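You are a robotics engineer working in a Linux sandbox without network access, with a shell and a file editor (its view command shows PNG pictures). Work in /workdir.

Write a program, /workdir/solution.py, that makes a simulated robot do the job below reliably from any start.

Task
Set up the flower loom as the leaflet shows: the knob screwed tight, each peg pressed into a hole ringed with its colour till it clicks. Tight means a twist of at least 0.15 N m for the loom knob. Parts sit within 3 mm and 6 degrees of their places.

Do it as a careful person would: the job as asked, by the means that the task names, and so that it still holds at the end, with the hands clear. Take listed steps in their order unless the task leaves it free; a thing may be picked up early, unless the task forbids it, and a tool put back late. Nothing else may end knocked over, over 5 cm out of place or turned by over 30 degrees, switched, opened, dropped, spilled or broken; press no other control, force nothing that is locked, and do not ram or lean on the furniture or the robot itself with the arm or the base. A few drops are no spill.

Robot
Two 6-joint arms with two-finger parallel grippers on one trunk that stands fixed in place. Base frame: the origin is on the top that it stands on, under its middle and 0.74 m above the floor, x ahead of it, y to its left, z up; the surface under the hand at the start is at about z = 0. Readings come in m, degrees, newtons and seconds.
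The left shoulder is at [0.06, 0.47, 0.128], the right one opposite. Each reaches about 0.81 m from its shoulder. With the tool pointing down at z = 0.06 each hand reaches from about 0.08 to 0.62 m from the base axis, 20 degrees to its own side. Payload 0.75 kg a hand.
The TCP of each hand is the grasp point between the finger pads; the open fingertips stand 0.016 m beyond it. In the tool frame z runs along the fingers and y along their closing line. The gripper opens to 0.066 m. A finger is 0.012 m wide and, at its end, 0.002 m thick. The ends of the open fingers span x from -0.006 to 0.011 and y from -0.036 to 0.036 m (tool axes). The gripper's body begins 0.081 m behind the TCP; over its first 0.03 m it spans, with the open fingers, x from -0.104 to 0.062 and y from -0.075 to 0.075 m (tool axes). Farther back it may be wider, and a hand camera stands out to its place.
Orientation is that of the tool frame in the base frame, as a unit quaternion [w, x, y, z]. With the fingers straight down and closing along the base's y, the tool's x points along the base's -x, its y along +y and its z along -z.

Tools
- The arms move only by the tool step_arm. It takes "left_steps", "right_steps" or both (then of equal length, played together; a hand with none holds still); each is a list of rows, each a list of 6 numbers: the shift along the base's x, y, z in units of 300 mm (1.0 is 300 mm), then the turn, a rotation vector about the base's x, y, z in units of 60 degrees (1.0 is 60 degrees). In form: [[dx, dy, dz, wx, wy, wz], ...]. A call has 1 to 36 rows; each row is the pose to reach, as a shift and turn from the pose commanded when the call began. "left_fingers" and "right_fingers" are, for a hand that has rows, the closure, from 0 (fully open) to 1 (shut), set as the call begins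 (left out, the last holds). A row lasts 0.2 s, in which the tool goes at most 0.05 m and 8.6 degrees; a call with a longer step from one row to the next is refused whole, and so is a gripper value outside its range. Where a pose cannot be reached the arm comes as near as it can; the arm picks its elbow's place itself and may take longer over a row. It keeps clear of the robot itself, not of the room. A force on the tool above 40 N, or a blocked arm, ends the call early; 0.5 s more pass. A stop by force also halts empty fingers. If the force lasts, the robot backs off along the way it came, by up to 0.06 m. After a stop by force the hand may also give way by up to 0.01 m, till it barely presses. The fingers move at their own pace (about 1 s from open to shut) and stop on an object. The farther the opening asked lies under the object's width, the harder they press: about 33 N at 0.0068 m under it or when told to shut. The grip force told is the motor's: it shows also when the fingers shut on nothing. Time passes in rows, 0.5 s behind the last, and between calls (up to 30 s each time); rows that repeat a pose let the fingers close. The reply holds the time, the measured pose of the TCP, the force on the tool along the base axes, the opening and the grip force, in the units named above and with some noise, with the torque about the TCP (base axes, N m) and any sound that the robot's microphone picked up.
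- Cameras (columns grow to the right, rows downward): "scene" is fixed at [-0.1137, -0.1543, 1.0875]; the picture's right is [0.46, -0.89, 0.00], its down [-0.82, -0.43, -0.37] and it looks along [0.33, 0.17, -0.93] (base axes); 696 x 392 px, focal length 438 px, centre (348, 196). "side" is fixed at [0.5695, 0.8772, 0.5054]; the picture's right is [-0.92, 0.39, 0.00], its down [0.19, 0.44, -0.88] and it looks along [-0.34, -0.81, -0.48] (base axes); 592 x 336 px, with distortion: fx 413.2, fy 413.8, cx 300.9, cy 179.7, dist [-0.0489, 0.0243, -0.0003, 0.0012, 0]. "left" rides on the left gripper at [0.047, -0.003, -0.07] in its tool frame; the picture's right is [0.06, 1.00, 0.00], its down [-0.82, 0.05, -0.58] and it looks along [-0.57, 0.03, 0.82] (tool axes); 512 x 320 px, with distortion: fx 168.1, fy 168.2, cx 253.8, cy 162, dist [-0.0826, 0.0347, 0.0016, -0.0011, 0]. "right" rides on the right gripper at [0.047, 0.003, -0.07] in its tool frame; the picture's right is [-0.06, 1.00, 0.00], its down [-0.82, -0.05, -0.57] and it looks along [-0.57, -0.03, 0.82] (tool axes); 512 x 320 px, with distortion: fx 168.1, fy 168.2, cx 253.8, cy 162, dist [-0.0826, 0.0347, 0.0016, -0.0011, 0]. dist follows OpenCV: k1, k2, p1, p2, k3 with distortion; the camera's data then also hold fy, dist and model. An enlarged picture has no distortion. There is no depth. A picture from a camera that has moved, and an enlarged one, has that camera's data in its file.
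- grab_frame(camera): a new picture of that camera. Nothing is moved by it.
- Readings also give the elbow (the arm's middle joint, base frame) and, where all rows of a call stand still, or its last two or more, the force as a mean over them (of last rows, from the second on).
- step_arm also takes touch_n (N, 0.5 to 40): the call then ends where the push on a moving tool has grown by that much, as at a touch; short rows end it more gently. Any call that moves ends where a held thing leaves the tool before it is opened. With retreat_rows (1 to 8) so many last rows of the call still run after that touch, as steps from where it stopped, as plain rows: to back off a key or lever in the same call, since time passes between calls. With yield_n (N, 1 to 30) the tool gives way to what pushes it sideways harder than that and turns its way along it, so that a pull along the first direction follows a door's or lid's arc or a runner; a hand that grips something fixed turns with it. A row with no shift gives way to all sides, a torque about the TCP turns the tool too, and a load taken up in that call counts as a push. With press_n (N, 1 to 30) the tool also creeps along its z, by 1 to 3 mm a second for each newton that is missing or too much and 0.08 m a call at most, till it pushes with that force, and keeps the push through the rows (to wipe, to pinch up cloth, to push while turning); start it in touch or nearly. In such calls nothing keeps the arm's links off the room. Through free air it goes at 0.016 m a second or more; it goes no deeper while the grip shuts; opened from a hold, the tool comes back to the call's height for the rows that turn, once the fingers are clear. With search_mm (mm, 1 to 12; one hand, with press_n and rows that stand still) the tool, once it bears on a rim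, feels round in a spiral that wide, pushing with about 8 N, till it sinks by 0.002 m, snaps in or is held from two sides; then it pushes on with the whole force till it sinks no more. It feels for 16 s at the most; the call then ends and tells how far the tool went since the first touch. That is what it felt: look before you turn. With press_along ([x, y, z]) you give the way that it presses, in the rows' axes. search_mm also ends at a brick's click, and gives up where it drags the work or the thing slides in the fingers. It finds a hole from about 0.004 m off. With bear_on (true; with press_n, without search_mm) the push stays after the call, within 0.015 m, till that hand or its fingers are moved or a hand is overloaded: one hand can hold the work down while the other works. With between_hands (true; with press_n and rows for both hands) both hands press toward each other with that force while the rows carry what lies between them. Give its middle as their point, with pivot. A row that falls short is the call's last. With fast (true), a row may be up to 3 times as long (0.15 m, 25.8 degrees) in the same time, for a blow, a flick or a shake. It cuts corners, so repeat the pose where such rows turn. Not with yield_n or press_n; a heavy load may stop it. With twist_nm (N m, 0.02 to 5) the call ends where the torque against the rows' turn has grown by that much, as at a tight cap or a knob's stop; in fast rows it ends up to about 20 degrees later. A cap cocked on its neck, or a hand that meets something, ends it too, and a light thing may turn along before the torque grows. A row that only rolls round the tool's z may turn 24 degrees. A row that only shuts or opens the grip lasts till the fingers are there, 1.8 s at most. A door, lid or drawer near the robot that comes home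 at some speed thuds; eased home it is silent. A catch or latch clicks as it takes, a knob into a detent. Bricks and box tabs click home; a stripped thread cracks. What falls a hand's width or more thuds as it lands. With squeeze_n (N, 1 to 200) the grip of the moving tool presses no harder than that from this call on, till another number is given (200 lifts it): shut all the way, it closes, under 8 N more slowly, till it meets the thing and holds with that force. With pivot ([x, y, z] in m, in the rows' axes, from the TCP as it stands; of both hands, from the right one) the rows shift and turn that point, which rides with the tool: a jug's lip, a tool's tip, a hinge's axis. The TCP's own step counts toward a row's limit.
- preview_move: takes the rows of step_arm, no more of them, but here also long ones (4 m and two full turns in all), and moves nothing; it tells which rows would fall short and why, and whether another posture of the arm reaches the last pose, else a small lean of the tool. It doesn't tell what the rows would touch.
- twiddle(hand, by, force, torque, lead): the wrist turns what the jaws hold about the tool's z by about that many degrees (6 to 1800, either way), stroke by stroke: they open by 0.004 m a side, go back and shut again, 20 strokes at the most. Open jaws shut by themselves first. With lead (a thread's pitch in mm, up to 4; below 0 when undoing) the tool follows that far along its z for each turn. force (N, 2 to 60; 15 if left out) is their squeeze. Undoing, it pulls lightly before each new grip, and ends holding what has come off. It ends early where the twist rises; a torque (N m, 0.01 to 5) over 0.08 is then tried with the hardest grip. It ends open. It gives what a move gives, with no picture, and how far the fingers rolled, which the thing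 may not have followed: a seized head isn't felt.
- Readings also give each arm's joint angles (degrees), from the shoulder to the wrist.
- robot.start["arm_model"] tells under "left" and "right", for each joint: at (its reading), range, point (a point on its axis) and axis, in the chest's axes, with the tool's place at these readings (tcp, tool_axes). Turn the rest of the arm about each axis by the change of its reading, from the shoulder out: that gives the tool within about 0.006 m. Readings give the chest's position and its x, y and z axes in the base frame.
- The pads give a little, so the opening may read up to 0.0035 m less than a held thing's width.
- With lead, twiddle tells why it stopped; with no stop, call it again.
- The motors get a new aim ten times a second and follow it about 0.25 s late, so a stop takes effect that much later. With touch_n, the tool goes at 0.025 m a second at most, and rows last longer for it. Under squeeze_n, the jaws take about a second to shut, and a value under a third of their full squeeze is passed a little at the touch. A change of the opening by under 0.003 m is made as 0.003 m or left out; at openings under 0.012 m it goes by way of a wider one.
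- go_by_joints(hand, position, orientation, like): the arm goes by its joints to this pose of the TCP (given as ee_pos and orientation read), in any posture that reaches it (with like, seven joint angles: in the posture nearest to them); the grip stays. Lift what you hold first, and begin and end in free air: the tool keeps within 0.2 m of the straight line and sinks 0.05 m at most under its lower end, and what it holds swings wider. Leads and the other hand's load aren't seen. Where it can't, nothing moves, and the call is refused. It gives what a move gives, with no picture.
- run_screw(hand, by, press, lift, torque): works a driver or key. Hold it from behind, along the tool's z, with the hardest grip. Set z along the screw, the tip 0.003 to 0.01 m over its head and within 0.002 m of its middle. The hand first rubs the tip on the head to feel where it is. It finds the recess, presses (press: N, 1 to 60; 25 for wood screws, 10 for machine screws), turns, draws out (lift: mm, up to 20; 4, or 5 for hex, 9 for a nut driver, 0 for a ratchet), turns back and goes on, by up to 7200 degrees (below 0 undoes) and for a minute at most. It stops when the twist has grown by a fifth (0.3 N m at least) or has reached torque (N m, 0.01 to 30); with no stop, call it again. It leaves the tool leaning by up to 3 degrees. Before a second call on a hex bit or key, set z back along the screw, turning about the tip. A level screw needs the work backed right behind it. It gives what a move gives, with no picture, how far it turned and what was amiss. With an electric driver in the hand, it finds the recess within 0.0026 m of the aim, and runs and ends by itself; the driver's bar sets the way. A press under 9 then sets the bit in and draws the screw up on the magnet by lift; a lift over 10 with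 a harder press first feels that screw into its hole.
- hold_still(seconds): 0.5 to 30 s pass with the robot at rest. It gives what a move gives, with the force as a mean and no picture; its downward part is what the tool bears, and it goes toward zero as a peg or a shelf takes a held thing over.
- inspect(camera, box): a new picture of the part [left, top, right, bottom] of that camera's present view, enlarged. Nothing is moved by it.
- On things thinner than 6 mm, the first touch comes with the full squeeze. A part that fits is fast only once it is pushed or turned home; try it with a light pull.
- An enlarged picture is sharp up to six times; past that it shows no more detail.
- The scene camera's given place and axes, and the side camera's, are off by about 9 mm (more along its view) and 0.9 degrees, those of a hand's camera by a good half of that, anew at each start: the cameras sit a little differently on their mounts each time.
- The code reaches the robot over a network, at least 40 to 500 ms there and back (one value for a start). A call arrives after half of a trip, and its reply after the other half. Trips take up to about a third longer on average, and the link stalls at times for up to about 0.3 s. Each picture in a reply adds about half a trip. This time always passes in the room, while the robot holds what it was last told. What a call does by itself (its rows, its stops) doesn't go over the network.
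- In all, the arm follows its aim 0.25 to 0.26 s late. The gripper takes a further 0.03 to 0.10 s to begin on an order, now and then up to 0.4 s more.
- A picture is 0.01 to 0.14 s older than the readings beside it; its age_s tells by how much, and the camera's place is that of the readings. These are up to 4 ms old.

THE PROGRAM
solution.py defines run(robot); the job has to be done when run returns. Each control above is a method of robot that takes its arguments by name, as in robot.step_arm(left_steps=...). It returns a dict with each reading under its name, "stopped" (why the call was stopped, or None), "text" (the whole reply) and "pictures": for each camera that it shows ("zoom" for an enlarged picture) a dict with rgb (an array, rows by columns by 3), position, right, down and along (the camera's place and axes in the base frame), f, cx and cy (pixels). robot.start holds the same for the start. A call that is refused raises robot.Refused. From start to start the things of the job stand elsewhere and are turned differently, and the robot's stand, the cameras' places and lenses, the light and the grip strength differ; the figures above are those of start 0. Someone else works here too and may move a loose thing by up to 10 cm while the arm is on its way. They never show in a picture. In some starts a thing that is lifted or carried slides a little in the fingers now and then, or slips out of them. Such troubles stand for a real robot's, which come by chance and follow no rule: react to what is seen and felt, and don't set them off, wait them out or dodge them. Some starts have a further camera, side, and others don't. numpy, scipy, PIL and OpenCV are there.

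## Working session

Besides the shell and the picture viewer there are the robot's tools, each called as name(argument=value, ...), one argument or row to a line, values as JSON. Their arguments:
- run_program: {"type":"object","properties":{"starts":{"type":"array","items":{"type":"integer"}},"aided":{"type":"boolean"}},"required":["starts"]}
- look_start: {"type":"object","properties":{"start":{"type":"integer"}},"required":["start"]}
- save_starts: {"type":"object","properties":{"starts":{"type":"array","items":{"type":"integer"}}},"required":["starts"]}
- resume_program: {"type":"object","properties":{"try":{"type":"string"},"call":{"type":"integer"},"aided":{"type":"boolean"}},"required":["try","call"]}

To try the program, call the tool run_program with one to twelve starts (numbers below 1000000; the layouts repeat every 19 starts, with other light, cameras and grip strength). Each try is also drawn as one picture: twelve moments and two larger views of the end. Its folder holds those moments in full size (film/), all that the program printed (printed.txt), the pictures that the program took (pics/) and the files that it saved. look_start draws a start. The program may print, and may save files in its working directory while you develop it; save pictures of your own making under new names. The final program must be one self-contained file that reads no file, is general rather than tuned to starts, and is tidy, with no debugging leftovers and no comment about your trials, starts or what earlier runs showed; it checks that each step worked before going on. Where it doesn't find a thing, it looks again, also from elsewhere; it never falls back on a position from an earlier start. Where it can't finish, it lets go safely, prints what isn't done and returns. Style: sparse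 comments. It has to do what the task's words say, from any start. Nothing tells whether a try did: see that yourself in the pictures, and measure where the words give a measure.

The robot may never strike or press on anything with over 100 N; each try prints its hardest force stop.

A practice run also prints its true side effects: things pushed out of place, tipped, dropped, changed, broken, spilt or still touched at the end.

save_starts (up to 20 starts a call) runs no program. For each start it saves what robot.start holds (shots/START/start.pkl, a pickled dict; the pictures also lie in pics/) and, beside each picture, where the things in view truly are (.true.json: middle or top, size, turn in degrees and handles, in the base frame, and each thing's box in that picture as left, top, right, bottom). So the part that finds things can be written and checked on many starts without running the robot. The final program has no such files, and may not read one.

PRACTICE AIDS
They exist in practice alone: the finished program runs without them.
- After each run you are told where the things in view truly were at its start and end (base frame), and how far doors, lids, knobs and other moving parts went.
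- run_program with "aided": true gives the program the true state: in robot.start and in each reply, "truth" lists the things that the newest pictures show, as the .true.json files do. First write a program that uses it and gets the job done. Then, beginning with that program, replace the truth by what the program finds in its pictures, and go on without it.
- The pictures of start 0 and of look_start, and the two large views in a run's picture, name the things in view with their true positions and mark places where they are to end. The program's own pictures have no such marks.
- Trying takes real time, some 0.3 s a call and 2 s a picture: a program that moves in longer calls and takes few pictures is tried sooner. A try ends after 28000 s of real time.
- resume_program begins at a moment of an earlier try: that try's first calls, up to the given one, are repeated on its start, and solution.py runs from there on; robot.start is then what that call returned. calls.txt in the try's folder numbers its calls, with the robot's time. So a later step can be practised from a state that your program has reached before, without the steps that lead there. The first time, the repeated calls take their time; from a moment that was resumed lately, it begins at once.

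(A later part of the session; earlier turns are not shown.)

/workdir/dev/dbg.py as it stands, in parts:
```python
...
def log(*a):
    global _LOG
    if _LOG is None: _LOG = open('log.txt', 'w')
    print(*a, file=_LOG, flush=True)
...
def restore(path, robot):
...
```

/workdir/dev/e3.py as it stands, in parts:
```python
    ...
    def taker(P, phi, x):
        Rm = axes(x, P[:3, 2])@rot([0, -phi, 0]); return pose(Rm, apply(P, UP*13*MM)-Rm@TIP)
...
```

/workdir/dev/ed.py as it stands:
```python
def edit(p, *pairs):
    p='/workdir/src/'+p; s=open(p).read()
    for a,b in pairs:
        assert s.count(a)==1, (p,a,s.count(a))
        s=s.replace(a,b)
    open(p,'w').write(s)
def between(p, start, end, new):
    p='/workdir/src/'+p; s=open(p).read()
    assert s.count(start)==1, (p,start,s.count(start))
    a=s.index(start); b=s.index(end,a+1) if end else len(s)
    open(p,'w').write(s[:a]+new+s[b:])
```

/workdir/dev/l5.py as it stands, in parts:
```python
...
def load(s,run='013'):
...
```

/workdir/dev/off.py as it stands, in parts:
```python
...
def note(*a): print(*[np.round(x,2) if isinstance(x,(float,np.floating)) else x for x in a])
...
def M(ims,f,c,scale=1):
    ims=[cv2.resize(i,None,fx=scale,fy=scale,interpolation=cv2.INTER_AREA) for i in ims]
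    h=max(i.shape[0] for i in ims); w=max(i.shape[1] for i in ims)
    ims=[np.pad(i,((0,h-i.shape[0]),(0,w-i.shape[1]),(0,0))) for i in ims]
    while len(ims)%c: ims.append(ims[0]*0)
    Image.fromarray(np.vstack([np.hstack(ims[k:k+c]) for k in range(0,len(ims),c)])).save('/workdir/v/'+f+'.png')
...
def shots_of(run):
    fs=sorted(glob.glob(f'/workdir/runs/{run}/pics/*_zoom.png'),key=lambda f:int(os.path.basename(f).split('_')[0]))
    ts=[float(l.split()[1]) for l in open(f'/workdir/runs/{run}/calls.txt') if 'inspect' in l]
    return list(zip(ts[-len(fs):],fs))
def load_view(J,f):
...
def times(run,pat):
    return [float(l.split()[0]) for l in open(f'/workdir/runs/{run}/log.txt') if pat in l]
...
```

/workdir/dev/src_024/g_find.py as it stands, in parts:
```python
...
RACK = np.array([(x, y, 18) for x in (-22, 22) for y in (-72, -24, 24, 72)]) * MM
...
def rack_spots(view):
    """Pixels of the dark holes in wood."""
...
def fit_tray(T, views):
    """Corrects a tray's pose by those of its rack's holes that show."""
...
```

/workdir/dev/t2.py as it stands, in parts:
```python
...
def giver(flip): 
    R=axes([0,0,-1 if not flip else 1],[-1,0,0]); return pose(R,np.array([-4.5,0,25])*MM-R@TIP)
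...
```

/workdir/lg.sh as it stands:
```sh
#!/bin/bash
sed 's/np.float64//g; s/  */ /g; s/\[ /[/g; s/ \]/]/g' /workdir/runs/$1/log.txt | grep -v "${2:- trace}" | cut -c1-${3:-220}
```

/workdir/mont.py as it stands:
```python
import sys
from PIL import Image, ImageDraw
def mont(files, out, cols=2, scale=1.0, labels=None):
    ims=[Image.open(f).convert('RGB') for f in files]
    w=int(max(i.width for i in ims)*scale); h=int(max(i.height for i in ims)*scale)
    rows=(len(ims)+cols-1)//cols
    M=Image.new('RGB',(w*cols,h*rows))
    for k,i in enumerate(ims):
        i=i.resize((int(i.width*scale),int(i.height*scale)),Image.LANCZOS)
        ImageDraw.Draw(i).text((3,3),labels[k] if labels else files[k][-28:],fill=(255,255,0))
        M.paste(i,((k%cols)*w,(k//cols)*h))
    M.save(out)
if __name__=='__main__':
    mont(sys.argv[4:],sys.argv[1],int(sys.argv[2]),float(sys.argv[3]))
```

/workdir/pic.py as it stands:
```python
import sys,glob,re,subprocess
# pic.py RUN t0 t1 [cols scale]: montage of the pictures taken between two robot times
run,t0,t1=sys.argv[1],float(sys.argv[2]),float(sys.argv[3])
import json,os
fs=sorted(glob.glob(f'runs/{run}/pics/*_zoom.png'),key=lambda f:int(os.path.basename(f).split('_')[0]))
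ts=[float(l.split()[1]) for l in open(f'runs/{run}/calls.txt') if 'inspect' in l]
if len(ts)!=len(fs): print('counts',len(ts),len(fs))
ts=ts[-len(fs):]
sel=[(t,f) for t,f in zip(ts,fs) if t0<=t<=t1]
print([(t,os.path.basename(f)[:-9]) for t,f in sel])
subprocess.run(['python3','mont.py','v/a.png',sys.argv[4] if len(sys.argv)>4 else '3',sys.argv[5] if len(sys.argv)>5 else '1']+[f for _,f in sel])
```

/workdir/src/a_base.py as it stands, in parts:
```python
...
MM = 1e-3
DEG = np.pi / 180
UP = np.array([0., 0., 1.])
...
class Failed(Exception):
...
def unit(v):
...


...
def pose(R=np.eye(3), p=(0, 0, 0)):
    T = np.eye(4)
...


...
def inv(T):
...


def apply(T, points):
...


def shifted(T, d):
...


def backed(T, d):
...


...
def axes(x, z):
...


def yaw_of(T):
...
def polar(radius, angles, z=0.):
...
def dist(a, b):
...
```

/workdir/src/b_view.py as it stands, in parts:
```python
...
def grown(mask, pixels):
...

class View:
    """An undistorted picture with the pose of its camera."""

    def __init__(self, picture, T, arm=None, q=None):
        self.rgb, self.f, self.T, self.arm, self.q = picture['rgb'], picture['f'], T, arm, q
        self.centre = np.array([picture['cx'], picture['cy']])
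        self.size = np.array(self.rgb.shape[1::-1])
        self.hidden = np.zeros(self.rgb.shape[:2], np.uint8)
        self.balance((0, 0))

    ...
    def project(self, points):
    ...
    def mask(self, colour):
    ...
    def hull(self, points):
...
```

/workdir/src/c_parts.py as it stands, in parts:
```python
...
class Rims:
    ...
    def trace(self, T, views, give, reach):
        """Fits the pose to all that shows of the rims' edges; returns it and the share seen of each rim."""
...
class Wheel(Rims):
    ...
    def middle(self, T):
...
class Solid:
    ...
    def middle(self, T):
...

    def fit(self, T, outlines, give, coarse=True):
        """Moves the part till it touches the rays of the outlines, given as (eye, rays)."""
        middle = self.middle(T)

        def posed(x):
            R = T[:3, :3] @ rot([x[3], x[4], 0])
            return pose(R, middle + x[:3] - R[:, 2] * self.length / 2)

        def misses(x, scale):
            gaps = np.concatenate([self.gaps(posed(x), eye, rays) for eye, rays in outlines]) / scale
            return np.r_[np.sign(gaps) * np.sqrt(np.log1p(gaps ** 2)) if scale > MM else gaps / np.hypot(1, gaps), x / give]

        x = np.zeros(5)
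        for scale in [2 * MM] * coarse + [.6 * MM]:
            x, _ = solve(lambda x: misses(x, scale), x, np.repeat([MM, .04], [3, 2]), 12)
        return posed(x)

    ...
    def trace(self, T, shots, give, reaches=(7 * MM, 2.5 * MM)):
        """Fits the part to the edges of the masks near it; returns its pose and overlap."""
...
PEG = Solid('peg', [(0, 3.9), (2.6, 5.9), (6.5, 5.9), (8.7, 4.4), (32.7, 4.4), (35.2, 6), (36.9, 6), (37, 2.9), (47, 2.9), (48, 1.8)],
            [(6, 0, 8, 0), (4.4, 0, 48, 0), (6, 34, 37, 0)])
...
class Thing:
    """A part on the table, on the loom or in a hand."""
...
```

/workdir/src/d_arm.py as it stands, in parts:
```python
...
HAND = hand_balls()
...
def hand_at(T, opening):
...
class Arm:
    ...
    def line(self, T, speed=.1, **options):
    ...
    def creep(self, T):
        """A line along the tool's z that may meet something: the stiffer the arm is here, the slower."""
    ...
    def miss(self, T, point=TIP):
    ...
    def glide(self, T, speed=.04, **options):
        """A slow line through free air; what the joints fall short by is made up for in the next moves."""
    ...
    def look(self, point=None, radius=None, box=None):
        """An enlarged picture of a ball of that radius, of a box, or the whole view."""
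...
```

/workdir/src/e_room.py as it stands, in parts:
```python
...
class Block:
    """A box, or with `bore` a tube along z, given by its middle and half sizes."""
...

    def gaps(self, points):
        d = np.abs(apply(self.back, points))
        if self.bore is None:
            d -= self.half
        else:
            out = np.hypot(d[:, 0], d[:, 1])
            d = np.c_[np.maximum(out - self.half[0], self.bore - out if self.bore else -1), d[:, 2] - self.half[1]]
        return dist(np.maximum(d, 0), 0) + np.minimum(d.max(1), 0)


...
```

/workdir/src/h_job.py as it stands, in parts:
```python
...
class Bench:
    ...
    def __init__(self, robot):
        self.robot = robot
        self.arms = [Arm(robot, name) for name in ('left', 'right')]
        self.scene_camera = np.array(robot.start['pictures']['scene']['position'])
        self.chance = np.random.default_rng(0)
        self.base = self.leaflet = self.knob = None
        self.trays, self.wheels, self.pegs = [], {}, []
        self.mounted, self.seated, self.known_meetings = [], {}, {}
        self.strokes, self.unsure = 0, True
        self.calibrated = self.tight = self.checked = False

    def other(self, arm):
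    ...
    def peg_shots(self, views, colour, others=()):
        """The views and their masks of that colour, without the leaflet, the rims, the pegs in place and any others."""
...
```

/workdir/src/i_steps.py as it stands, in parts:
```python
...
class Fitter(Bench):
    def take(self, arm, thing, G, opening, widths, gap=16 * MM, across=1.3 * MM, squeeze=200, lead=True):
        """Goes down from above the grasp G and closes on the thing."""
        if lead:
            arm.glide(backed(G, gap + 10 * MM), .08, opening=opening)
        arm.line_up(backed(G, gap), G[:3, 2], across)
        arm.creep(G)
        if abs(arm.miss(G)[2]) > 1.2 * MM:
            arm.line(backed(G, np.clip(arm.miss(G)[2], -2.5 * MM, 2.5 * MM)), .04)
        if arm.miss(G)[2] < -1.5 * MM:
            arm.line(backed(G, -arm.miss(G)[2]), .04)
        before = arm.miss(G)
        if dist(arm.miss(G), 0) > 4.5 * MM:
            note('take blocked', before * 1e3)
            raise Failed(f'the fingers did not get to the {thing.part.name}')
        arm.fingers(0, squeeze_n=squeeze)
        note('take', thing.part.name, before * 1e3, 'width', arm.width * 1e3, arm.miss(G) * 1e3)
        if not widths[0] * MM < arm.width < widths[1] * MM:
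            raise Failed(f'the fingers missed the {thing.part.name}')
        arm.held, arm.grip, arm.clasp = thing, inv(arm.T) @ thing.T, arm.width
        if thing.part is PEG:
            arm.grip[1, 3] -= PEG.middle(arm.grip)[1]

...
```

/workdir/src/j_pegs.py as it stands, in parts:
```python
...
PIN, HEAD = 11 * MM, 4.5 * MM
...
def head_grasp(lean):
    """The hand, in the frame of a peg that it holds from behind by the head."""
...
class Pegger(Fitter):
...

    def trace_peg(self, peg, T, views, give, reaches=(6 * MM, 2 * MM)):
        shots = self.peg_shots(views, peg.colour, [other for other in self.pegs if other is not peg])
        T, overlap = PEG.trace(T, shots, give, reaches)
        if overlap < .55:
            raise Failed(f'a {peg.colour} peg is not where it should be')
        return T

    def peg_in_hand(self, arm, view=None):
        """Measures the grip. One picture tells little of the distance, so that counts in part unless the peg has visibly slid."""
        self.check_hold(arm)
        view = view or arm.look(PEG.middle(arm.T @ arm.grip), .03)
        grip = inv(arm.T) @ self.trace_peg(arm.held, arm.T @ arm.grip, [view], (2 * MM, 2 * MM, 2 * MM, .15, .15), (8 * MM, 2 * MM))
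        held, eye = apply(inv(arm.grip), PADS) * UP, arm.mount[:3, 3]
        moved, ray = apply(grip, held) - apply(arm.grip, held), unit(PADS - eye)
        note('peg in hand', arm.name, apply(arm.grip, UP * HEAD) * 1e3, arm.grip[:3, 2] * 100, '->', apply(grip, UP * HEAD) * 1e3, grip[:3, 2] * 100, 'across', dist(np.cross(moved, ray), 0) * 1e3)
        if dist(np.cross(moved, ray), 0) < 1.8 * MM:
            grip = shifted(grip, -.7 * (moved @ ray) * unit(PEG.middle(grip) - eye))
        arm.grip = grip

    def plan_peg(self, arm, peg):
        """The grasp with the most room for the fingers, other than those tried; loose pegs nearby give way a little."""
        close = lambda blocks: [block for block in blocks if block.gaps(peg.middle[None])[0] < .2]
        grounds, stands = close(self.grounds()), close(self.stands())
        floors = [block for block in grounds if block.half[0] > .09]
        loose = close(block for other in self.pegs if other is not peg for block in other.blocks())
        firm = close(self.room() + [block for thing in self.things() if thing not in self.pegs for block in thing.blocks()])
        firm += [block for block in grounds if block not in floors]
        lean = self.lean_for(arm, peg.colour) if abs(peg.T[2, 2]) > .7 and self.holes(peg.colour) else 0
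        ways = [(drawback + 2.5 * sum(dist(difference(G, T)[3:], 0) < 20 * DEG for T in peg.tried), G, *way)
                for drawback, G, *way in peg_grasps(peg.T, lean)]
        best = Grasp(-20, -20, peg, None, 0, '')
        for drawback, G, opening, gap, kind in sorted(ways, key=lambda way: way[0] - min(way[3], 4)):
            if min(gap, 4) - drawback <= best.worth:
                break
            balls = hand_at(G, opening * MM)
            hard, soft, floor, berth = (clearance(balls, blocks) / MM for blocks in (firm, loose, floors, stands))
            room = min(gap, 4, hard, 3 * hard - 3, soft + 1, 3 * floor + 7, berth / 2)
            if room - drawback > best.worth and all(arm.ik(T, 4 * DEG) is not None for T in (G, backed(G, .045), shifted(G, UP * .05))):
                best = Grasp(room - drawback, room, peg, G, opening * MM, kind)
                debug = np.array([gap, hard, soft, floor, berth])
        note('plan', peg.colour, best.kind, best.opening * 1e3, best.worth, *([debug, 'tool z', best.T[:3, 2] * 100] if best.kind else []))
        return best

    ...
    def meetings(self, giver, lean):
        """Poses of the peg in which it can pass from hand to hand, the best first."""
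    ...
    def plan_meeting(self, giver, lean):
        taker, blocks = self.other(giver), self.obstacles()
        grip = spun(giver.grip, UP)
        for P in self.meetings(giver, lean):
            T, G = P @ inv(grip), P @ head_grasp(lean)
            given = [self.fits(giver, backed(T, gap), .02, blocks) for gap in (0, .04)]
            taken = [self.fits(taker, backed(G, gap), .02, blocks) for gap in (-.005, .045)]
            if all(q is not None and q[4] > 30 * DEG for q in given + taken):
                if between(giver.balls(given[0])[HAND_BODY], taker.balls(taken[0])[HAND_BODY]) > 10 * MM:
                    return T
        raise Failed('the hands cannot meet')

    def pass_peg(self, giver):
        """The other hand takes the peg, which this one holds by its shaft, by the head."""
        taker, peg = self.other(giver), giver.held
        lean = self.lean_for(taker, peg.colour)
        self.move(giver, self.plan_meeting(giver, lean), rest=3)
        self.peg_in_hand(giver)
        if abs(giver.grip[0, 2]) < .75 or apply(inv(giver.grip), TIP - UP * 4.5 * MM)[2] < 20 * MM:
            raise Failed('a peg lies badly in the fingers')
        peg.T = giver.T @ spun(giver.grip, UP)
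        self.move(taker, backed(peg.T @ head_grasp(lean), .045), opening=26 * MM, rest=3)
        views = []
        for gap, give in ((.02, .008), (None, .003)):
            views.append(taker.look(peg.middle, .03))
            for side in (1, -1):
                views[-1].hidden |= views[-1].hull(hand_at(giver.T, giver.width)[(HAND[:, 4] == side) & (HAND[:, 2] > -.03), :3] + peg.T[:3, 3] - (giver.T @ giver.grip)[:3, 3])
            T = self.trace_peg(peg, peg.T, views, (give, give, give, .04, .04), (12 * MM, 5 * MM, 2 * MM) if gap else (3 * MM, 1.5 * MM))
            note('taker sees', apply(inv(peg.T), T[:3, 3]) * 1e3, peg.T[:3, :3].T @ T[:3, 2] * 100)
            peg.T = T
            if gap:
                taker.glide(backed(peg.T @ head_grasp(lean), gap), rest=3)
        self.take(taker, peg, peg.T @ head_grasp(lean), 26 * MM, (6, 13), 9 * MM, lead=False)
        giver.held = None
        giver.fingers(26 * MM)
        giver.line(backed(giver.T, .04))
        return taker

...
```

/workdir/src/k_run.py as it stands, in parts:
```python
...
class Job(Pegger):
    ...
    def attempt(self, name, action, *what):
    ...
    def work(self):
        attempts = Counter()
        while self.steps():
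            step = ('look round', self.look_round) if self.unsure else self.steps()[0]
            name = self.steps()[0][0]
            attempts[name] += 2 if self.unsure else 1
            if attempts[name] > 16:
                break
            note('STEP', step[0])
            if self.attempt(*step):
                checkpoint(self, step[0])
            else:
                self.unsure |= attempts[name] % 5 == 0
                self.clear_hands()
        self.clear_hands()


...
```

View /workdir/v/a.png

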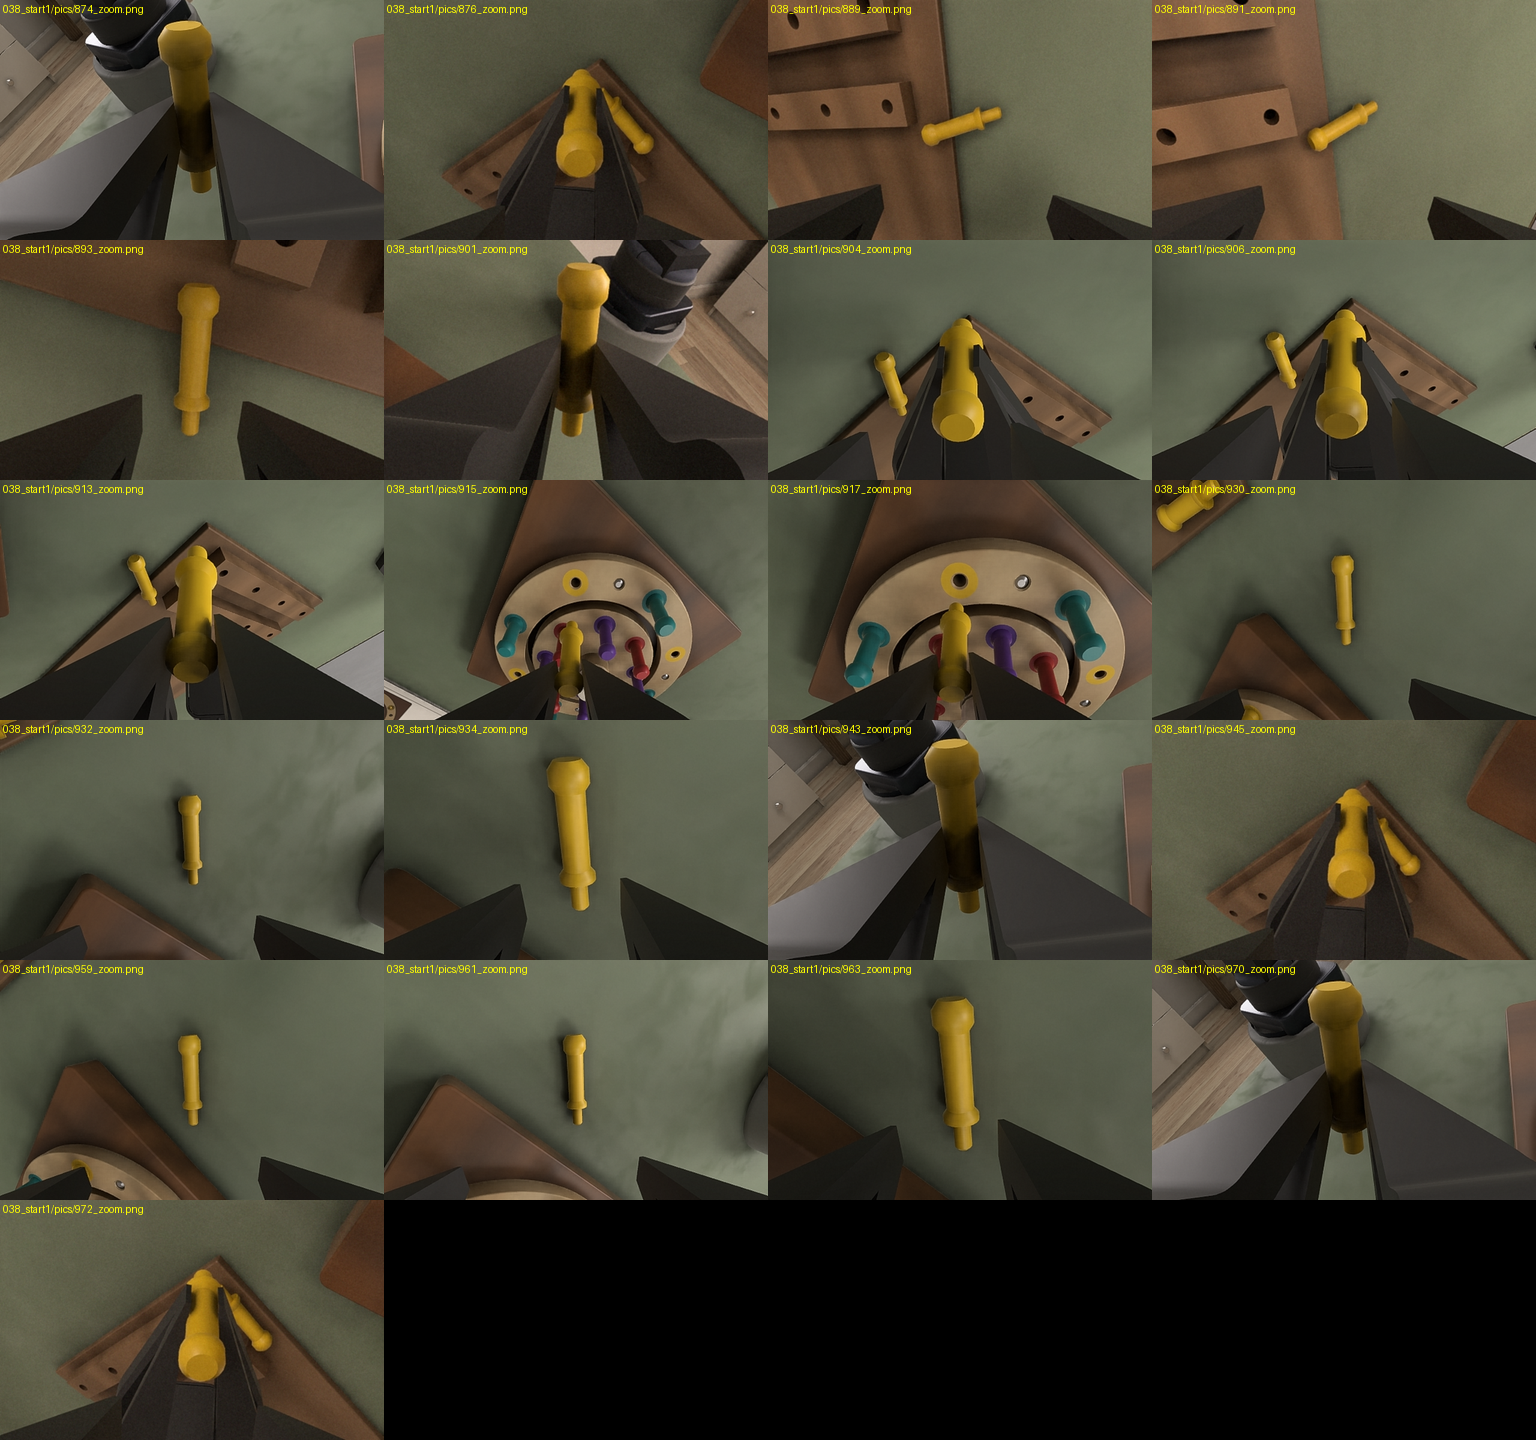

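```bash
cd /workdir && ./lg.sh 038_start1 nothing | awk '($1>1075 && $1<1113)' | cut -c1-300; awk '$2>975 && $2<990 || $2>1080 && $2<1100' runs/038_start1/calls.txt | cut -c1-200;  python3 pic.py 038_start1 965 1160 4 .75
```

```text
1078.6 pegs red [192.2 -289.7 5.4] [25.9 96.6 1.4] teal [140.8 -259.3 7.1] [69. 72.4 -1.3] before 2
1078.6 plan red shaft 24.0 4.0 [7.6 5.8 28.5 0.8 40.] tool z [0.4 1.3 -100.]
1082.5 hover [0.2 0.5 -0.1] [26.1 96.5 0.4]
1092.4 STOPPED step_arm stopped in row 1 (right hand): the force on the tool passed its limit at 40 N (the readings are from after the stop); the commanded pose is now the measured one
1092.4 FAILED Stopped('the right arm was stopped: stopped in row 1 (right hand): the force on the tool passed its limit at 40 N (the readings are from after the stop); the commanded pose is now the measured one')
1106.2 STEP press in red peg 3
457 977.6 s step_arm
458 978.0 s inspect
459 980.1 s step_arm
460 981.9 s step_arm
461 984.4 s step_arm
462 985.9 s step_arm
463 987.3 s step_arm
464 989.5 s step_arm
508 1082.5 s step_arm
509 1082.9 s inspect
510 1085.0 s step_arm
511 1086.9 s step_arm
512 1089.6 s step_arm
513 1091.0 s step_arm
514 1092.4 s step_arm
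515 1094.6 s step_arm
516 1096.0 s step_arm
517 1098.3 s step_arm
[(967.0, '506'), (971.7, '508'), (978.0, '510'), (1002.9, '522'), (1006.4, '524'), (1010.0, '526'), (1029.1, '535'), (1034.1, '537'), (1037.1, '539'), (1047.3, '545'), (1051.2, '547'), (1054.0, '550'), (1075.3, '559'), (1078.9, '561'), (1082.9, '563'), (1110.0, '577'), (1113.8, '579'), (1121.4, '581'), (1140.9, '591'), (1144.5, '593'), (1149.4, '595')]
```

View /workdir/v/a.png

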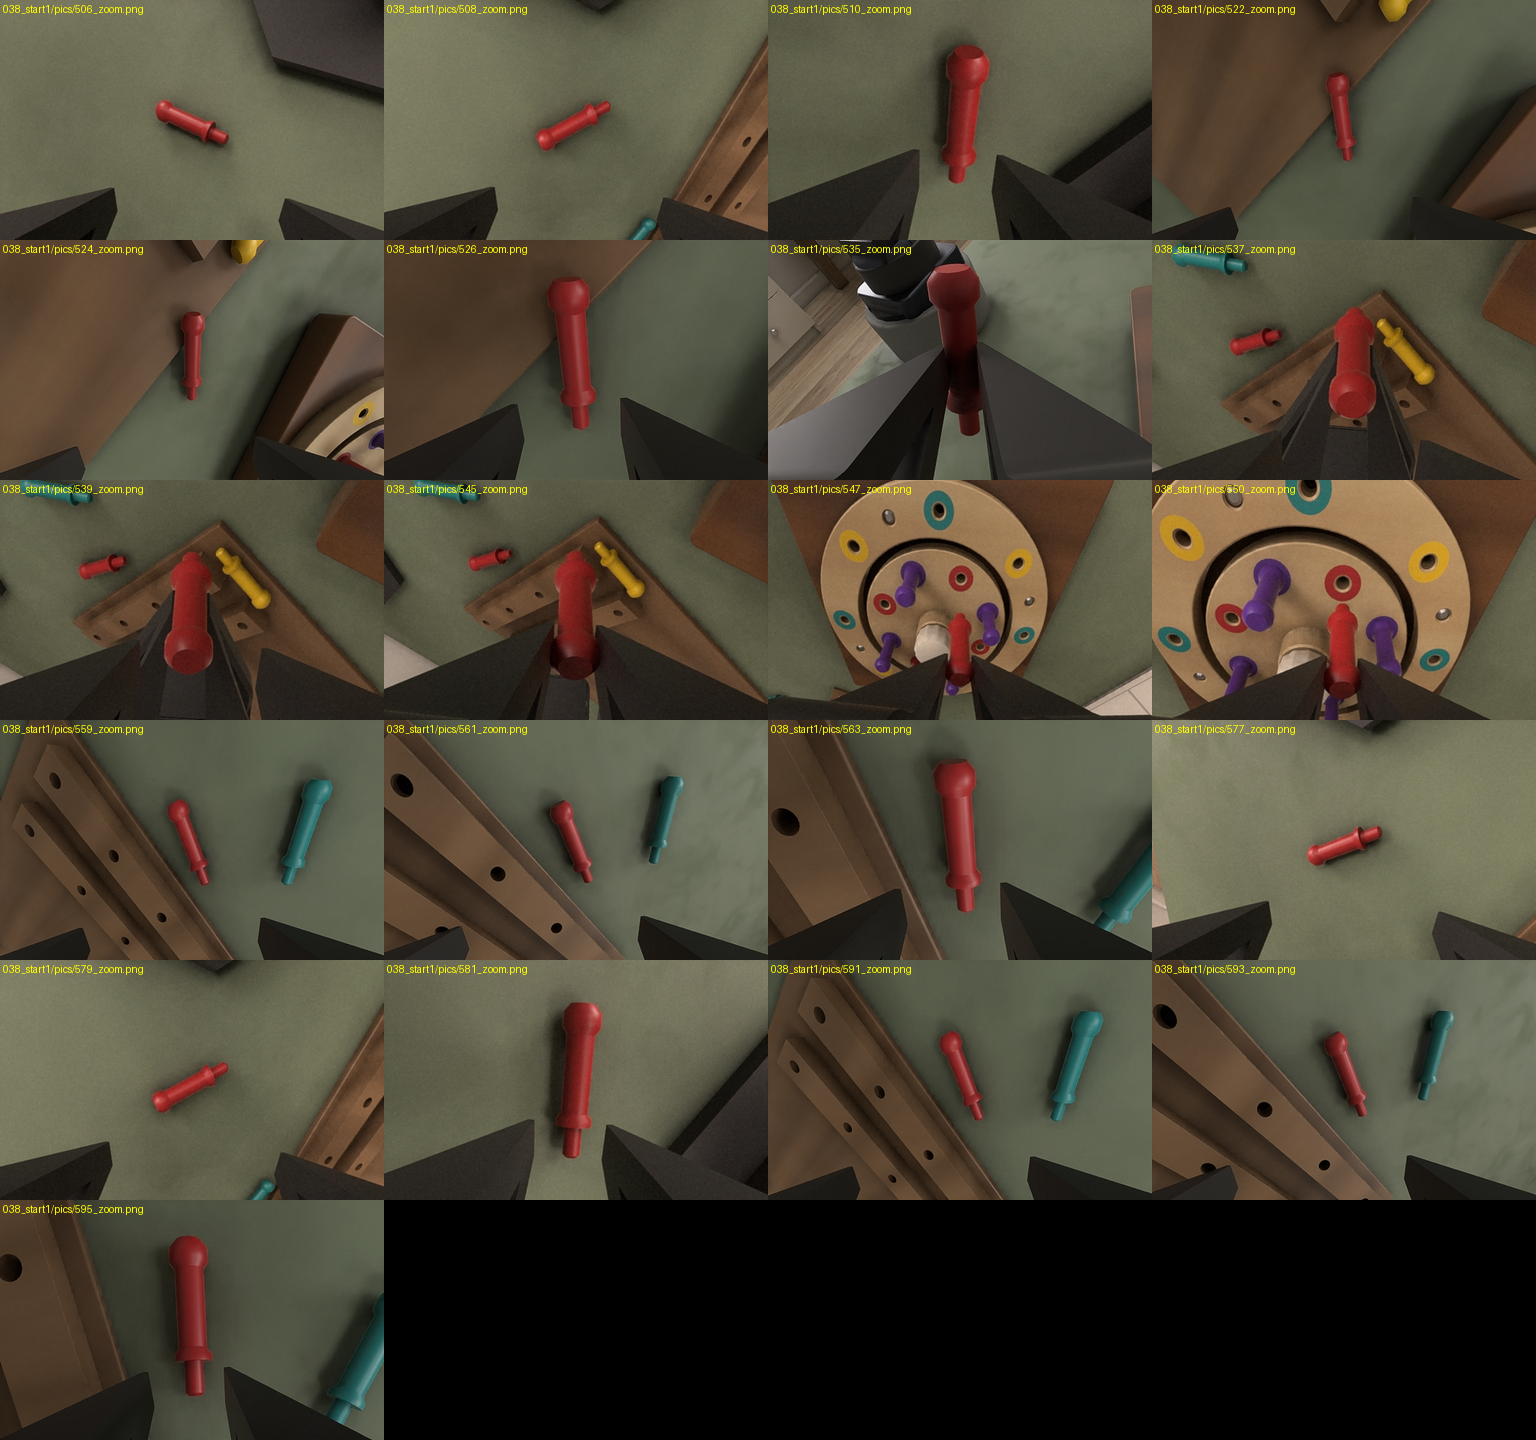

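```bash
cd /workdir/dev && cat > t36.py <<'E'
from off import *
run='038_start1'
J=restore(f'/workdir/runs/{run}/red2.pkl',None)
S=shots_of(run)
get=lambda x:[f for t,f in S if abs(t-x)<.3][0]
def lv(f,a):
    J2=copy.copy(J); J2.arms=[a]; return load_view(J2,f)
L,R=J.arms
print([(T[:3,3]*1e3,yaw_of(T)/DEG) for T in J.trays])
vs=[lv(get(t),R) for t in (1075.3,1078.9,1082.9,1002.9,1006.4,1010.0)]
tr=[fit_tray(T,vs[:2]) for T in J.trays]
print([(T[:3,3]*1e3,yaw_of(T)/DEG) for T in tr])
ims=[]
for v in vs:
    im=v.rgb.copy()
    for Ts,c in ((J.trays,(255,0,0)),(tr,(0,255,255))):
      for T in Ts:
        if T[1,3]>0: continue
        cs=np.array([(-41,-105,6),(249,-105,6),(249,105,6),(-41,105,6),(-41,-105,6)])*MM
        pts=apply(T,np.vstack([np.linspace(a,b,60) for a,b in zip(cs,cs[1:])]))
        for p in v.project(np.vstack([pts,apply(T,RACK)])).astype(int): cv2.circle(im,tuple(np.clip(p,-999,999)),1,c,-1)
    for p in rack_spots(v).astype(int): cv2.circle(im,tuple(p),4,(0,255,0),1)
    ims.append(im)
M(ims,'a',3)
E
python3 t36.py; cd ..; python3 - <<'E'
import json
for t in json.load(open('/workdir/shots/1/pics/000_scene.true.json')) if False else []: print(t)
E
ls shots/1 shots/1/pics; grep -h -i -A3 tray shots/1/pics/*scene*.true.json | head -30
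```

```text
[(array([258.54, 320.17,   2.15]), np.float64(-0.06514992541318015)), (array([ 257.51, -290.35,    0.26]), np.float64(-1.0391387287032416))]
[(array([258.54, 320.17,   2.15]), np.float64(-0.06514992541318015)), (array([ 255.48, -291.16,   -0.51]), np.float64(-0.9975772845106897))]
shots/1:
pics
start.pkl

shots/1/pics:
000_left.json
000_left.png
000_left.true.json
000_right.json
000_right.png
000_right.true.json
000_scene.json
000_scene.png
000_scene.true.json
000_side.json
000_side.png
000_side.true.json
```

View /workdir/v/a.png

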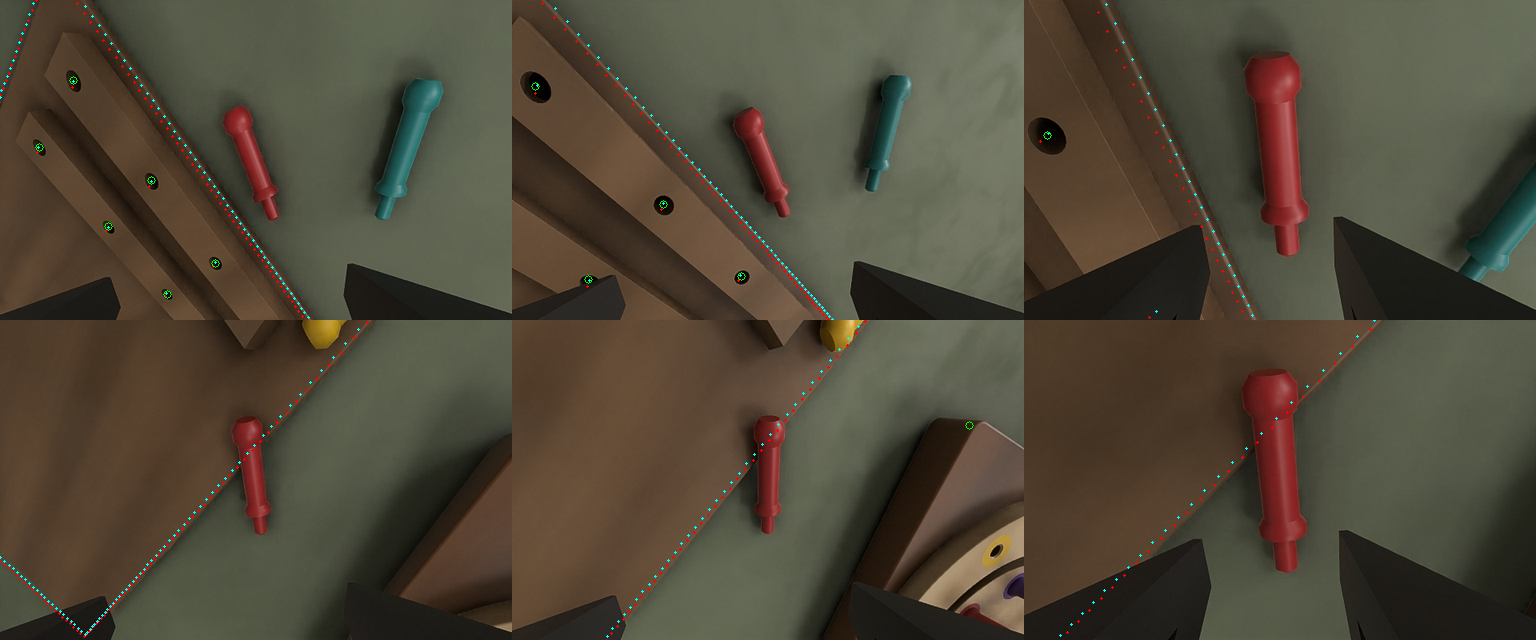

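```bash
cd /workdir/dev && cat > e1.py <<'E'
from ed import *
edit('b_view.py', ('''class View:
''','''def touching(mask, other):
    """The patches of a mask that overlap the other mask."""
    labels = cv2.connectedComponents(mask)[1]
    return np.isin(labels, labels[(mask & other) > 0]).astype(np.uint8)


class View:
'''))
edit('c_parts.py', ('''    def fit(self, T, outlines, give, coarse=True):
''','''    def slid(self, T, view, mask, reach):
        """The pose moved across the line of sight to where the part covers the mask best."""
        scale, cover = view.scale(self.middle(T)), self.cover(view, T)
        pattern, pad = np.float32(2 * cover) - grown(cover, 1.5 * MM * scale), int(reach * scale)
        fit = cv2.matchTemplate(np.float32(np.pad(mask & ~view.hidden, pad)), pattern, cv2.TM_CCORR)
        return shifted(T, view.T[:3, :2] @ (np.array(cv2.minMaxLoc(fit)[3]) - pad) / scale)

    def fit(self, T, outlines, give, coarse=True):
'''))
edit('e_room.py', ('''    def gaps(self, points):
        d = np.abs(apply(self.back, points))
''','''    def widened(self, margin):
        return Block(inv(self.back), self.half + [margin, margin, 0])

    def gaps(self, points):
        d = np.abs(apply(self.back, points))
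'''))
edit('i_steps.py', ('''        if abs(arm.miss(G)[2]) > 1.2 * MM:
            arm.line(backed(G, np.clip(arm.miss(G)[2], -2.5 * MM, 2.5 * MM)), .04)
''','''        if 1.2 * MM < abs(arm.miss(G)[2]) < 3.5 * MM:
            arm.creep(backed(G, np.clip(arm.miss(G)[2], -2.5 * MM, 2.5 * MM)))
'''))
between('j_pegs.py','    def trace_peg(','    def peg_in_hand(','''    def trace_peg(self, peg, T, views, give, reaches=(6 * MM, 2 * MM), search=0.):
        shots = self.peg_shots(views, peg.colour, [other for other in self.pegs if other is not peg])
        start = PEG.slid(T, *shots[0], search) if search else T
        T, overlap = PEG.trace(start, [(view, touching(mask, PEG.cover(view, start))) for view, mask in shots], give, reaches)
        if overlap < .55 or dist(PEG.middle(T), PEG.middle(start)) > .018:
            raise Failed(f'a {peg.colour} peg is not where it should be')
        return T

''')
edit('j_pegs.py', ('''        firm += [block for block in grounds if block not in floors]
''','''        firm += [block for block in grounds if block not in floors]
        skin = apply(peg.T, np.vstack([polar(r, np.arange(12) * np.pi / 6, s) for s, r in PEG.outline]))
        lift = np.clip(min(block.gaps(skin).min() for block in grounds), -3 * MM, 3 * MM)
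        floors = [Block(shifted(inv(block.back), UP * lift), block.half + [2 * MM, 2 * MM, 0]) for block in floors]
'''),('3 * floor + 7','3 * floor + 3'),
('''        views = []
        for gap, give in ((.02, .008), (None, .003)):
            views.append(taker.look(peg.middle, .03))
            for side in (1, -1):
                views[-1].hidden |= views[-1].hull(hand_at(giver.T, giver.width)[(HAND[:, 4] == side) & (HAND[:, 2] > -.03), :3] + peg.T[:3, 3] - (giver.T @ giver.grip)[:3, 3])
            T = self.trace_peg(peg, peg.T, views, (give, give, give, .04, .04), (12 * MM, 5 * MM, 2 * MM) if gap else (3 * MM, 1.5 * MM))
            note('taker sees', apply(inv(peg.T), T[:3, 3]) * 1e3, peg.T[:3, :3].T @ T[:3, 2] * 100)
            peg.T = T
            if gap:
                taker.glide(backed(peg.T @ head_grasp(lean), gap), rest=3)
''','''        views = [taker.look(peg.middle, .03)]
        T = self.trace_peg(peg, peg.T, views, (6 * MM, 6 * MM, 6 * MM, .04, .04), (4 * MM, 2 * MM), 14 * MM)
        note('taker sees', apply(inv(peg.T), T[:3, 3]) * 1e3, peg.T[:3, :3].T @ T[:3, 2] * 100)
        fingers, peg.T = hand_at(shifted(giver.T, PEG.middle(T) - peg.middle), giver.width)[:, :3], T
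        taker.glide(backed(peg.T @ head_grasp(lean), .02), rest=3)
        views.append(taker.look(peg.middle, .03))
        for view, side in itertools.product(views, (1, -1)):
            view.hidden |= view.hull(fingers[(HAND[:, 4] == side) & (HAND[:, 2] > -.03)])
        peg.T = self.trace_peg(peg, peg.T, views, (3 * MM, 3 * MM, 3 * MM, .04, .04), (3 * MM, 1.5 * MM))
        note('taker sees', apply(inv(T), peg.T[:3, 3]) * 1e3, T[:3, :3].T @ peg.T[:3, 2] * 100)
'''),
('''        for P in self.meetings(giver, lean):
''','''        for P in self.meetings(giver, lean)[9 * (self.setbacks % 4):]:
'''))
edit('e_room.py', ('''    def widened(self, margin):
        return Block(inv(self.back), self.half + [margin, margin, 0])

''',''))
edit('h_job.py', ('self.strokes, self.unsure = 0, True','self.strokes, self.setbacks, self.unsure = 0, 0, True'))
edit('k_run.py', ('''            if self.attempt(*step):
''','''            self.setbacks = attempts[name] // 2
            if self.attempt(*step):
'''))
E
python3 e1.py && cat > t37.py <<'E'
from off import *
import re
def lv(J,f,a):
    J2=copy.copy(J); J2.arms=[a]; return load_view(J2,f)
ims=[]
for run,st in (('038_start4','yellow2'),('038_start1','yellow1'),('038_start5','teal4')):
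    J=restore(f'/workdir/runs/{run}/{st}.pkl',None); S=shots_of(run)
    t0=times(run,'saved '+st)[0]
    for l in open(f'/workdir/runs/{run}/log.txt'):
        if 'peg in hand' not in l or float(l.split()[0])<t0: continue
        n=[np.array(x.split(),float) for x in re.findall(r'\[([^\]]*)\]',l)]
        if abs(n[3][0])<80: continue
        t=float(l.split()[0]); k=np.argmin([abs(s-t) for s,_ in S])
        G=J.arms['right' in l]; K=J.other(G)
        g=lv(J,S[k][1],G); v=lv(J,S[k+1][1],K)
        GT=g.T@inv(G.mount); ax=unit(n[3])
        P=GT@pose(axes(UP,ax),n[2]*MM-ax*HEAD)
        fingers = hand_at(v.T@inv(K.mount), 26*MM)[:, :3]
        for side in (1, -1): v.hidden |= v.hull(fingers[(HAND[:, 4] == side) & (HAND[:, 2] > -45 * MM)])
        peg=Thing(PEG,P,'yellow'); im=v.rgb.copy()
        try: T=J.trace_peg(peg,P,[v],(6 * MM, 6 * MM, 6 * MM, .04, .04), (4 * MM, 2 * MM), 14 * MM)
        except Failed as e: print(e); T=P
        print(run,t,apply(inv(P),T[:3,3])*1e3,P[:3,:3].T@T[:3,2]*100)
        for Q,c in ((P,(255,255,255)),(T,(0,255,255))):
            cs,_=cv2.findContours(PEG.cover(v,Q),cv2.RETR_EXTERNAL,cv2.CHAIN_APPROX_NONE); cv2.drawContours(im,cs,-1,c,1)
        ims.append(im[:,130:390])
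M(ims,'a',6)
E
python3 t37.py
```

```text
038_start4 1720.2 [-3.14 -1.22 -2.  ] [-2.13 -0.35 99.98]
038_start4 1777.5 [-2.47 -1.32 -2.53] [-3.76  0.08 99.93]
038_start4 1845.5 [-3.23 -1.24 -1.62] [-3.16 -0.16 99.95]
038_start4 1904.7 [-3.76 -1.72 -1.92] [-1.88 -0.06 99.98]
038_start4 1960.8 [-3.25 -0.86 -2.53] [-2.88 -0.2  99.96]
038_start4 2080.4 [-2.99 -1.1  -1.94] [-3.   -0.2  99.95]
038_start4 2139.8 [-2.37 -1.58 -2.16] [-4.27 -0.4  99.91]
038_start1 1850.0 [1.72 2.57 1.69] [-1.78  0.89 99.98]
038_start1 1914.9 [1.62 2.68 0.46] [-1.45  1.18 99.98]
038_start1 1981.0 [1.7  2.89 1.47] [-1.48  1.16 99.98]
038_start1 2047.7 [2.2  2.43 0.43] [-1.96  0.96 99.98]
038_start5 1657.6 [-0.62  0.47 -3.69] [-4.96 -0.97 99.87]
038_start5 1765.8 [-0.7   1.57 -2.92] [-5.23 -0.87 99.86]
038_start5 1842.3 [-3.19 -0.21  2.77] [ 1.4   1.78 99.97]
038_start5 1946.3 [-2.79  0.64  3.34] [ 0.85  1.8  99.98]
```

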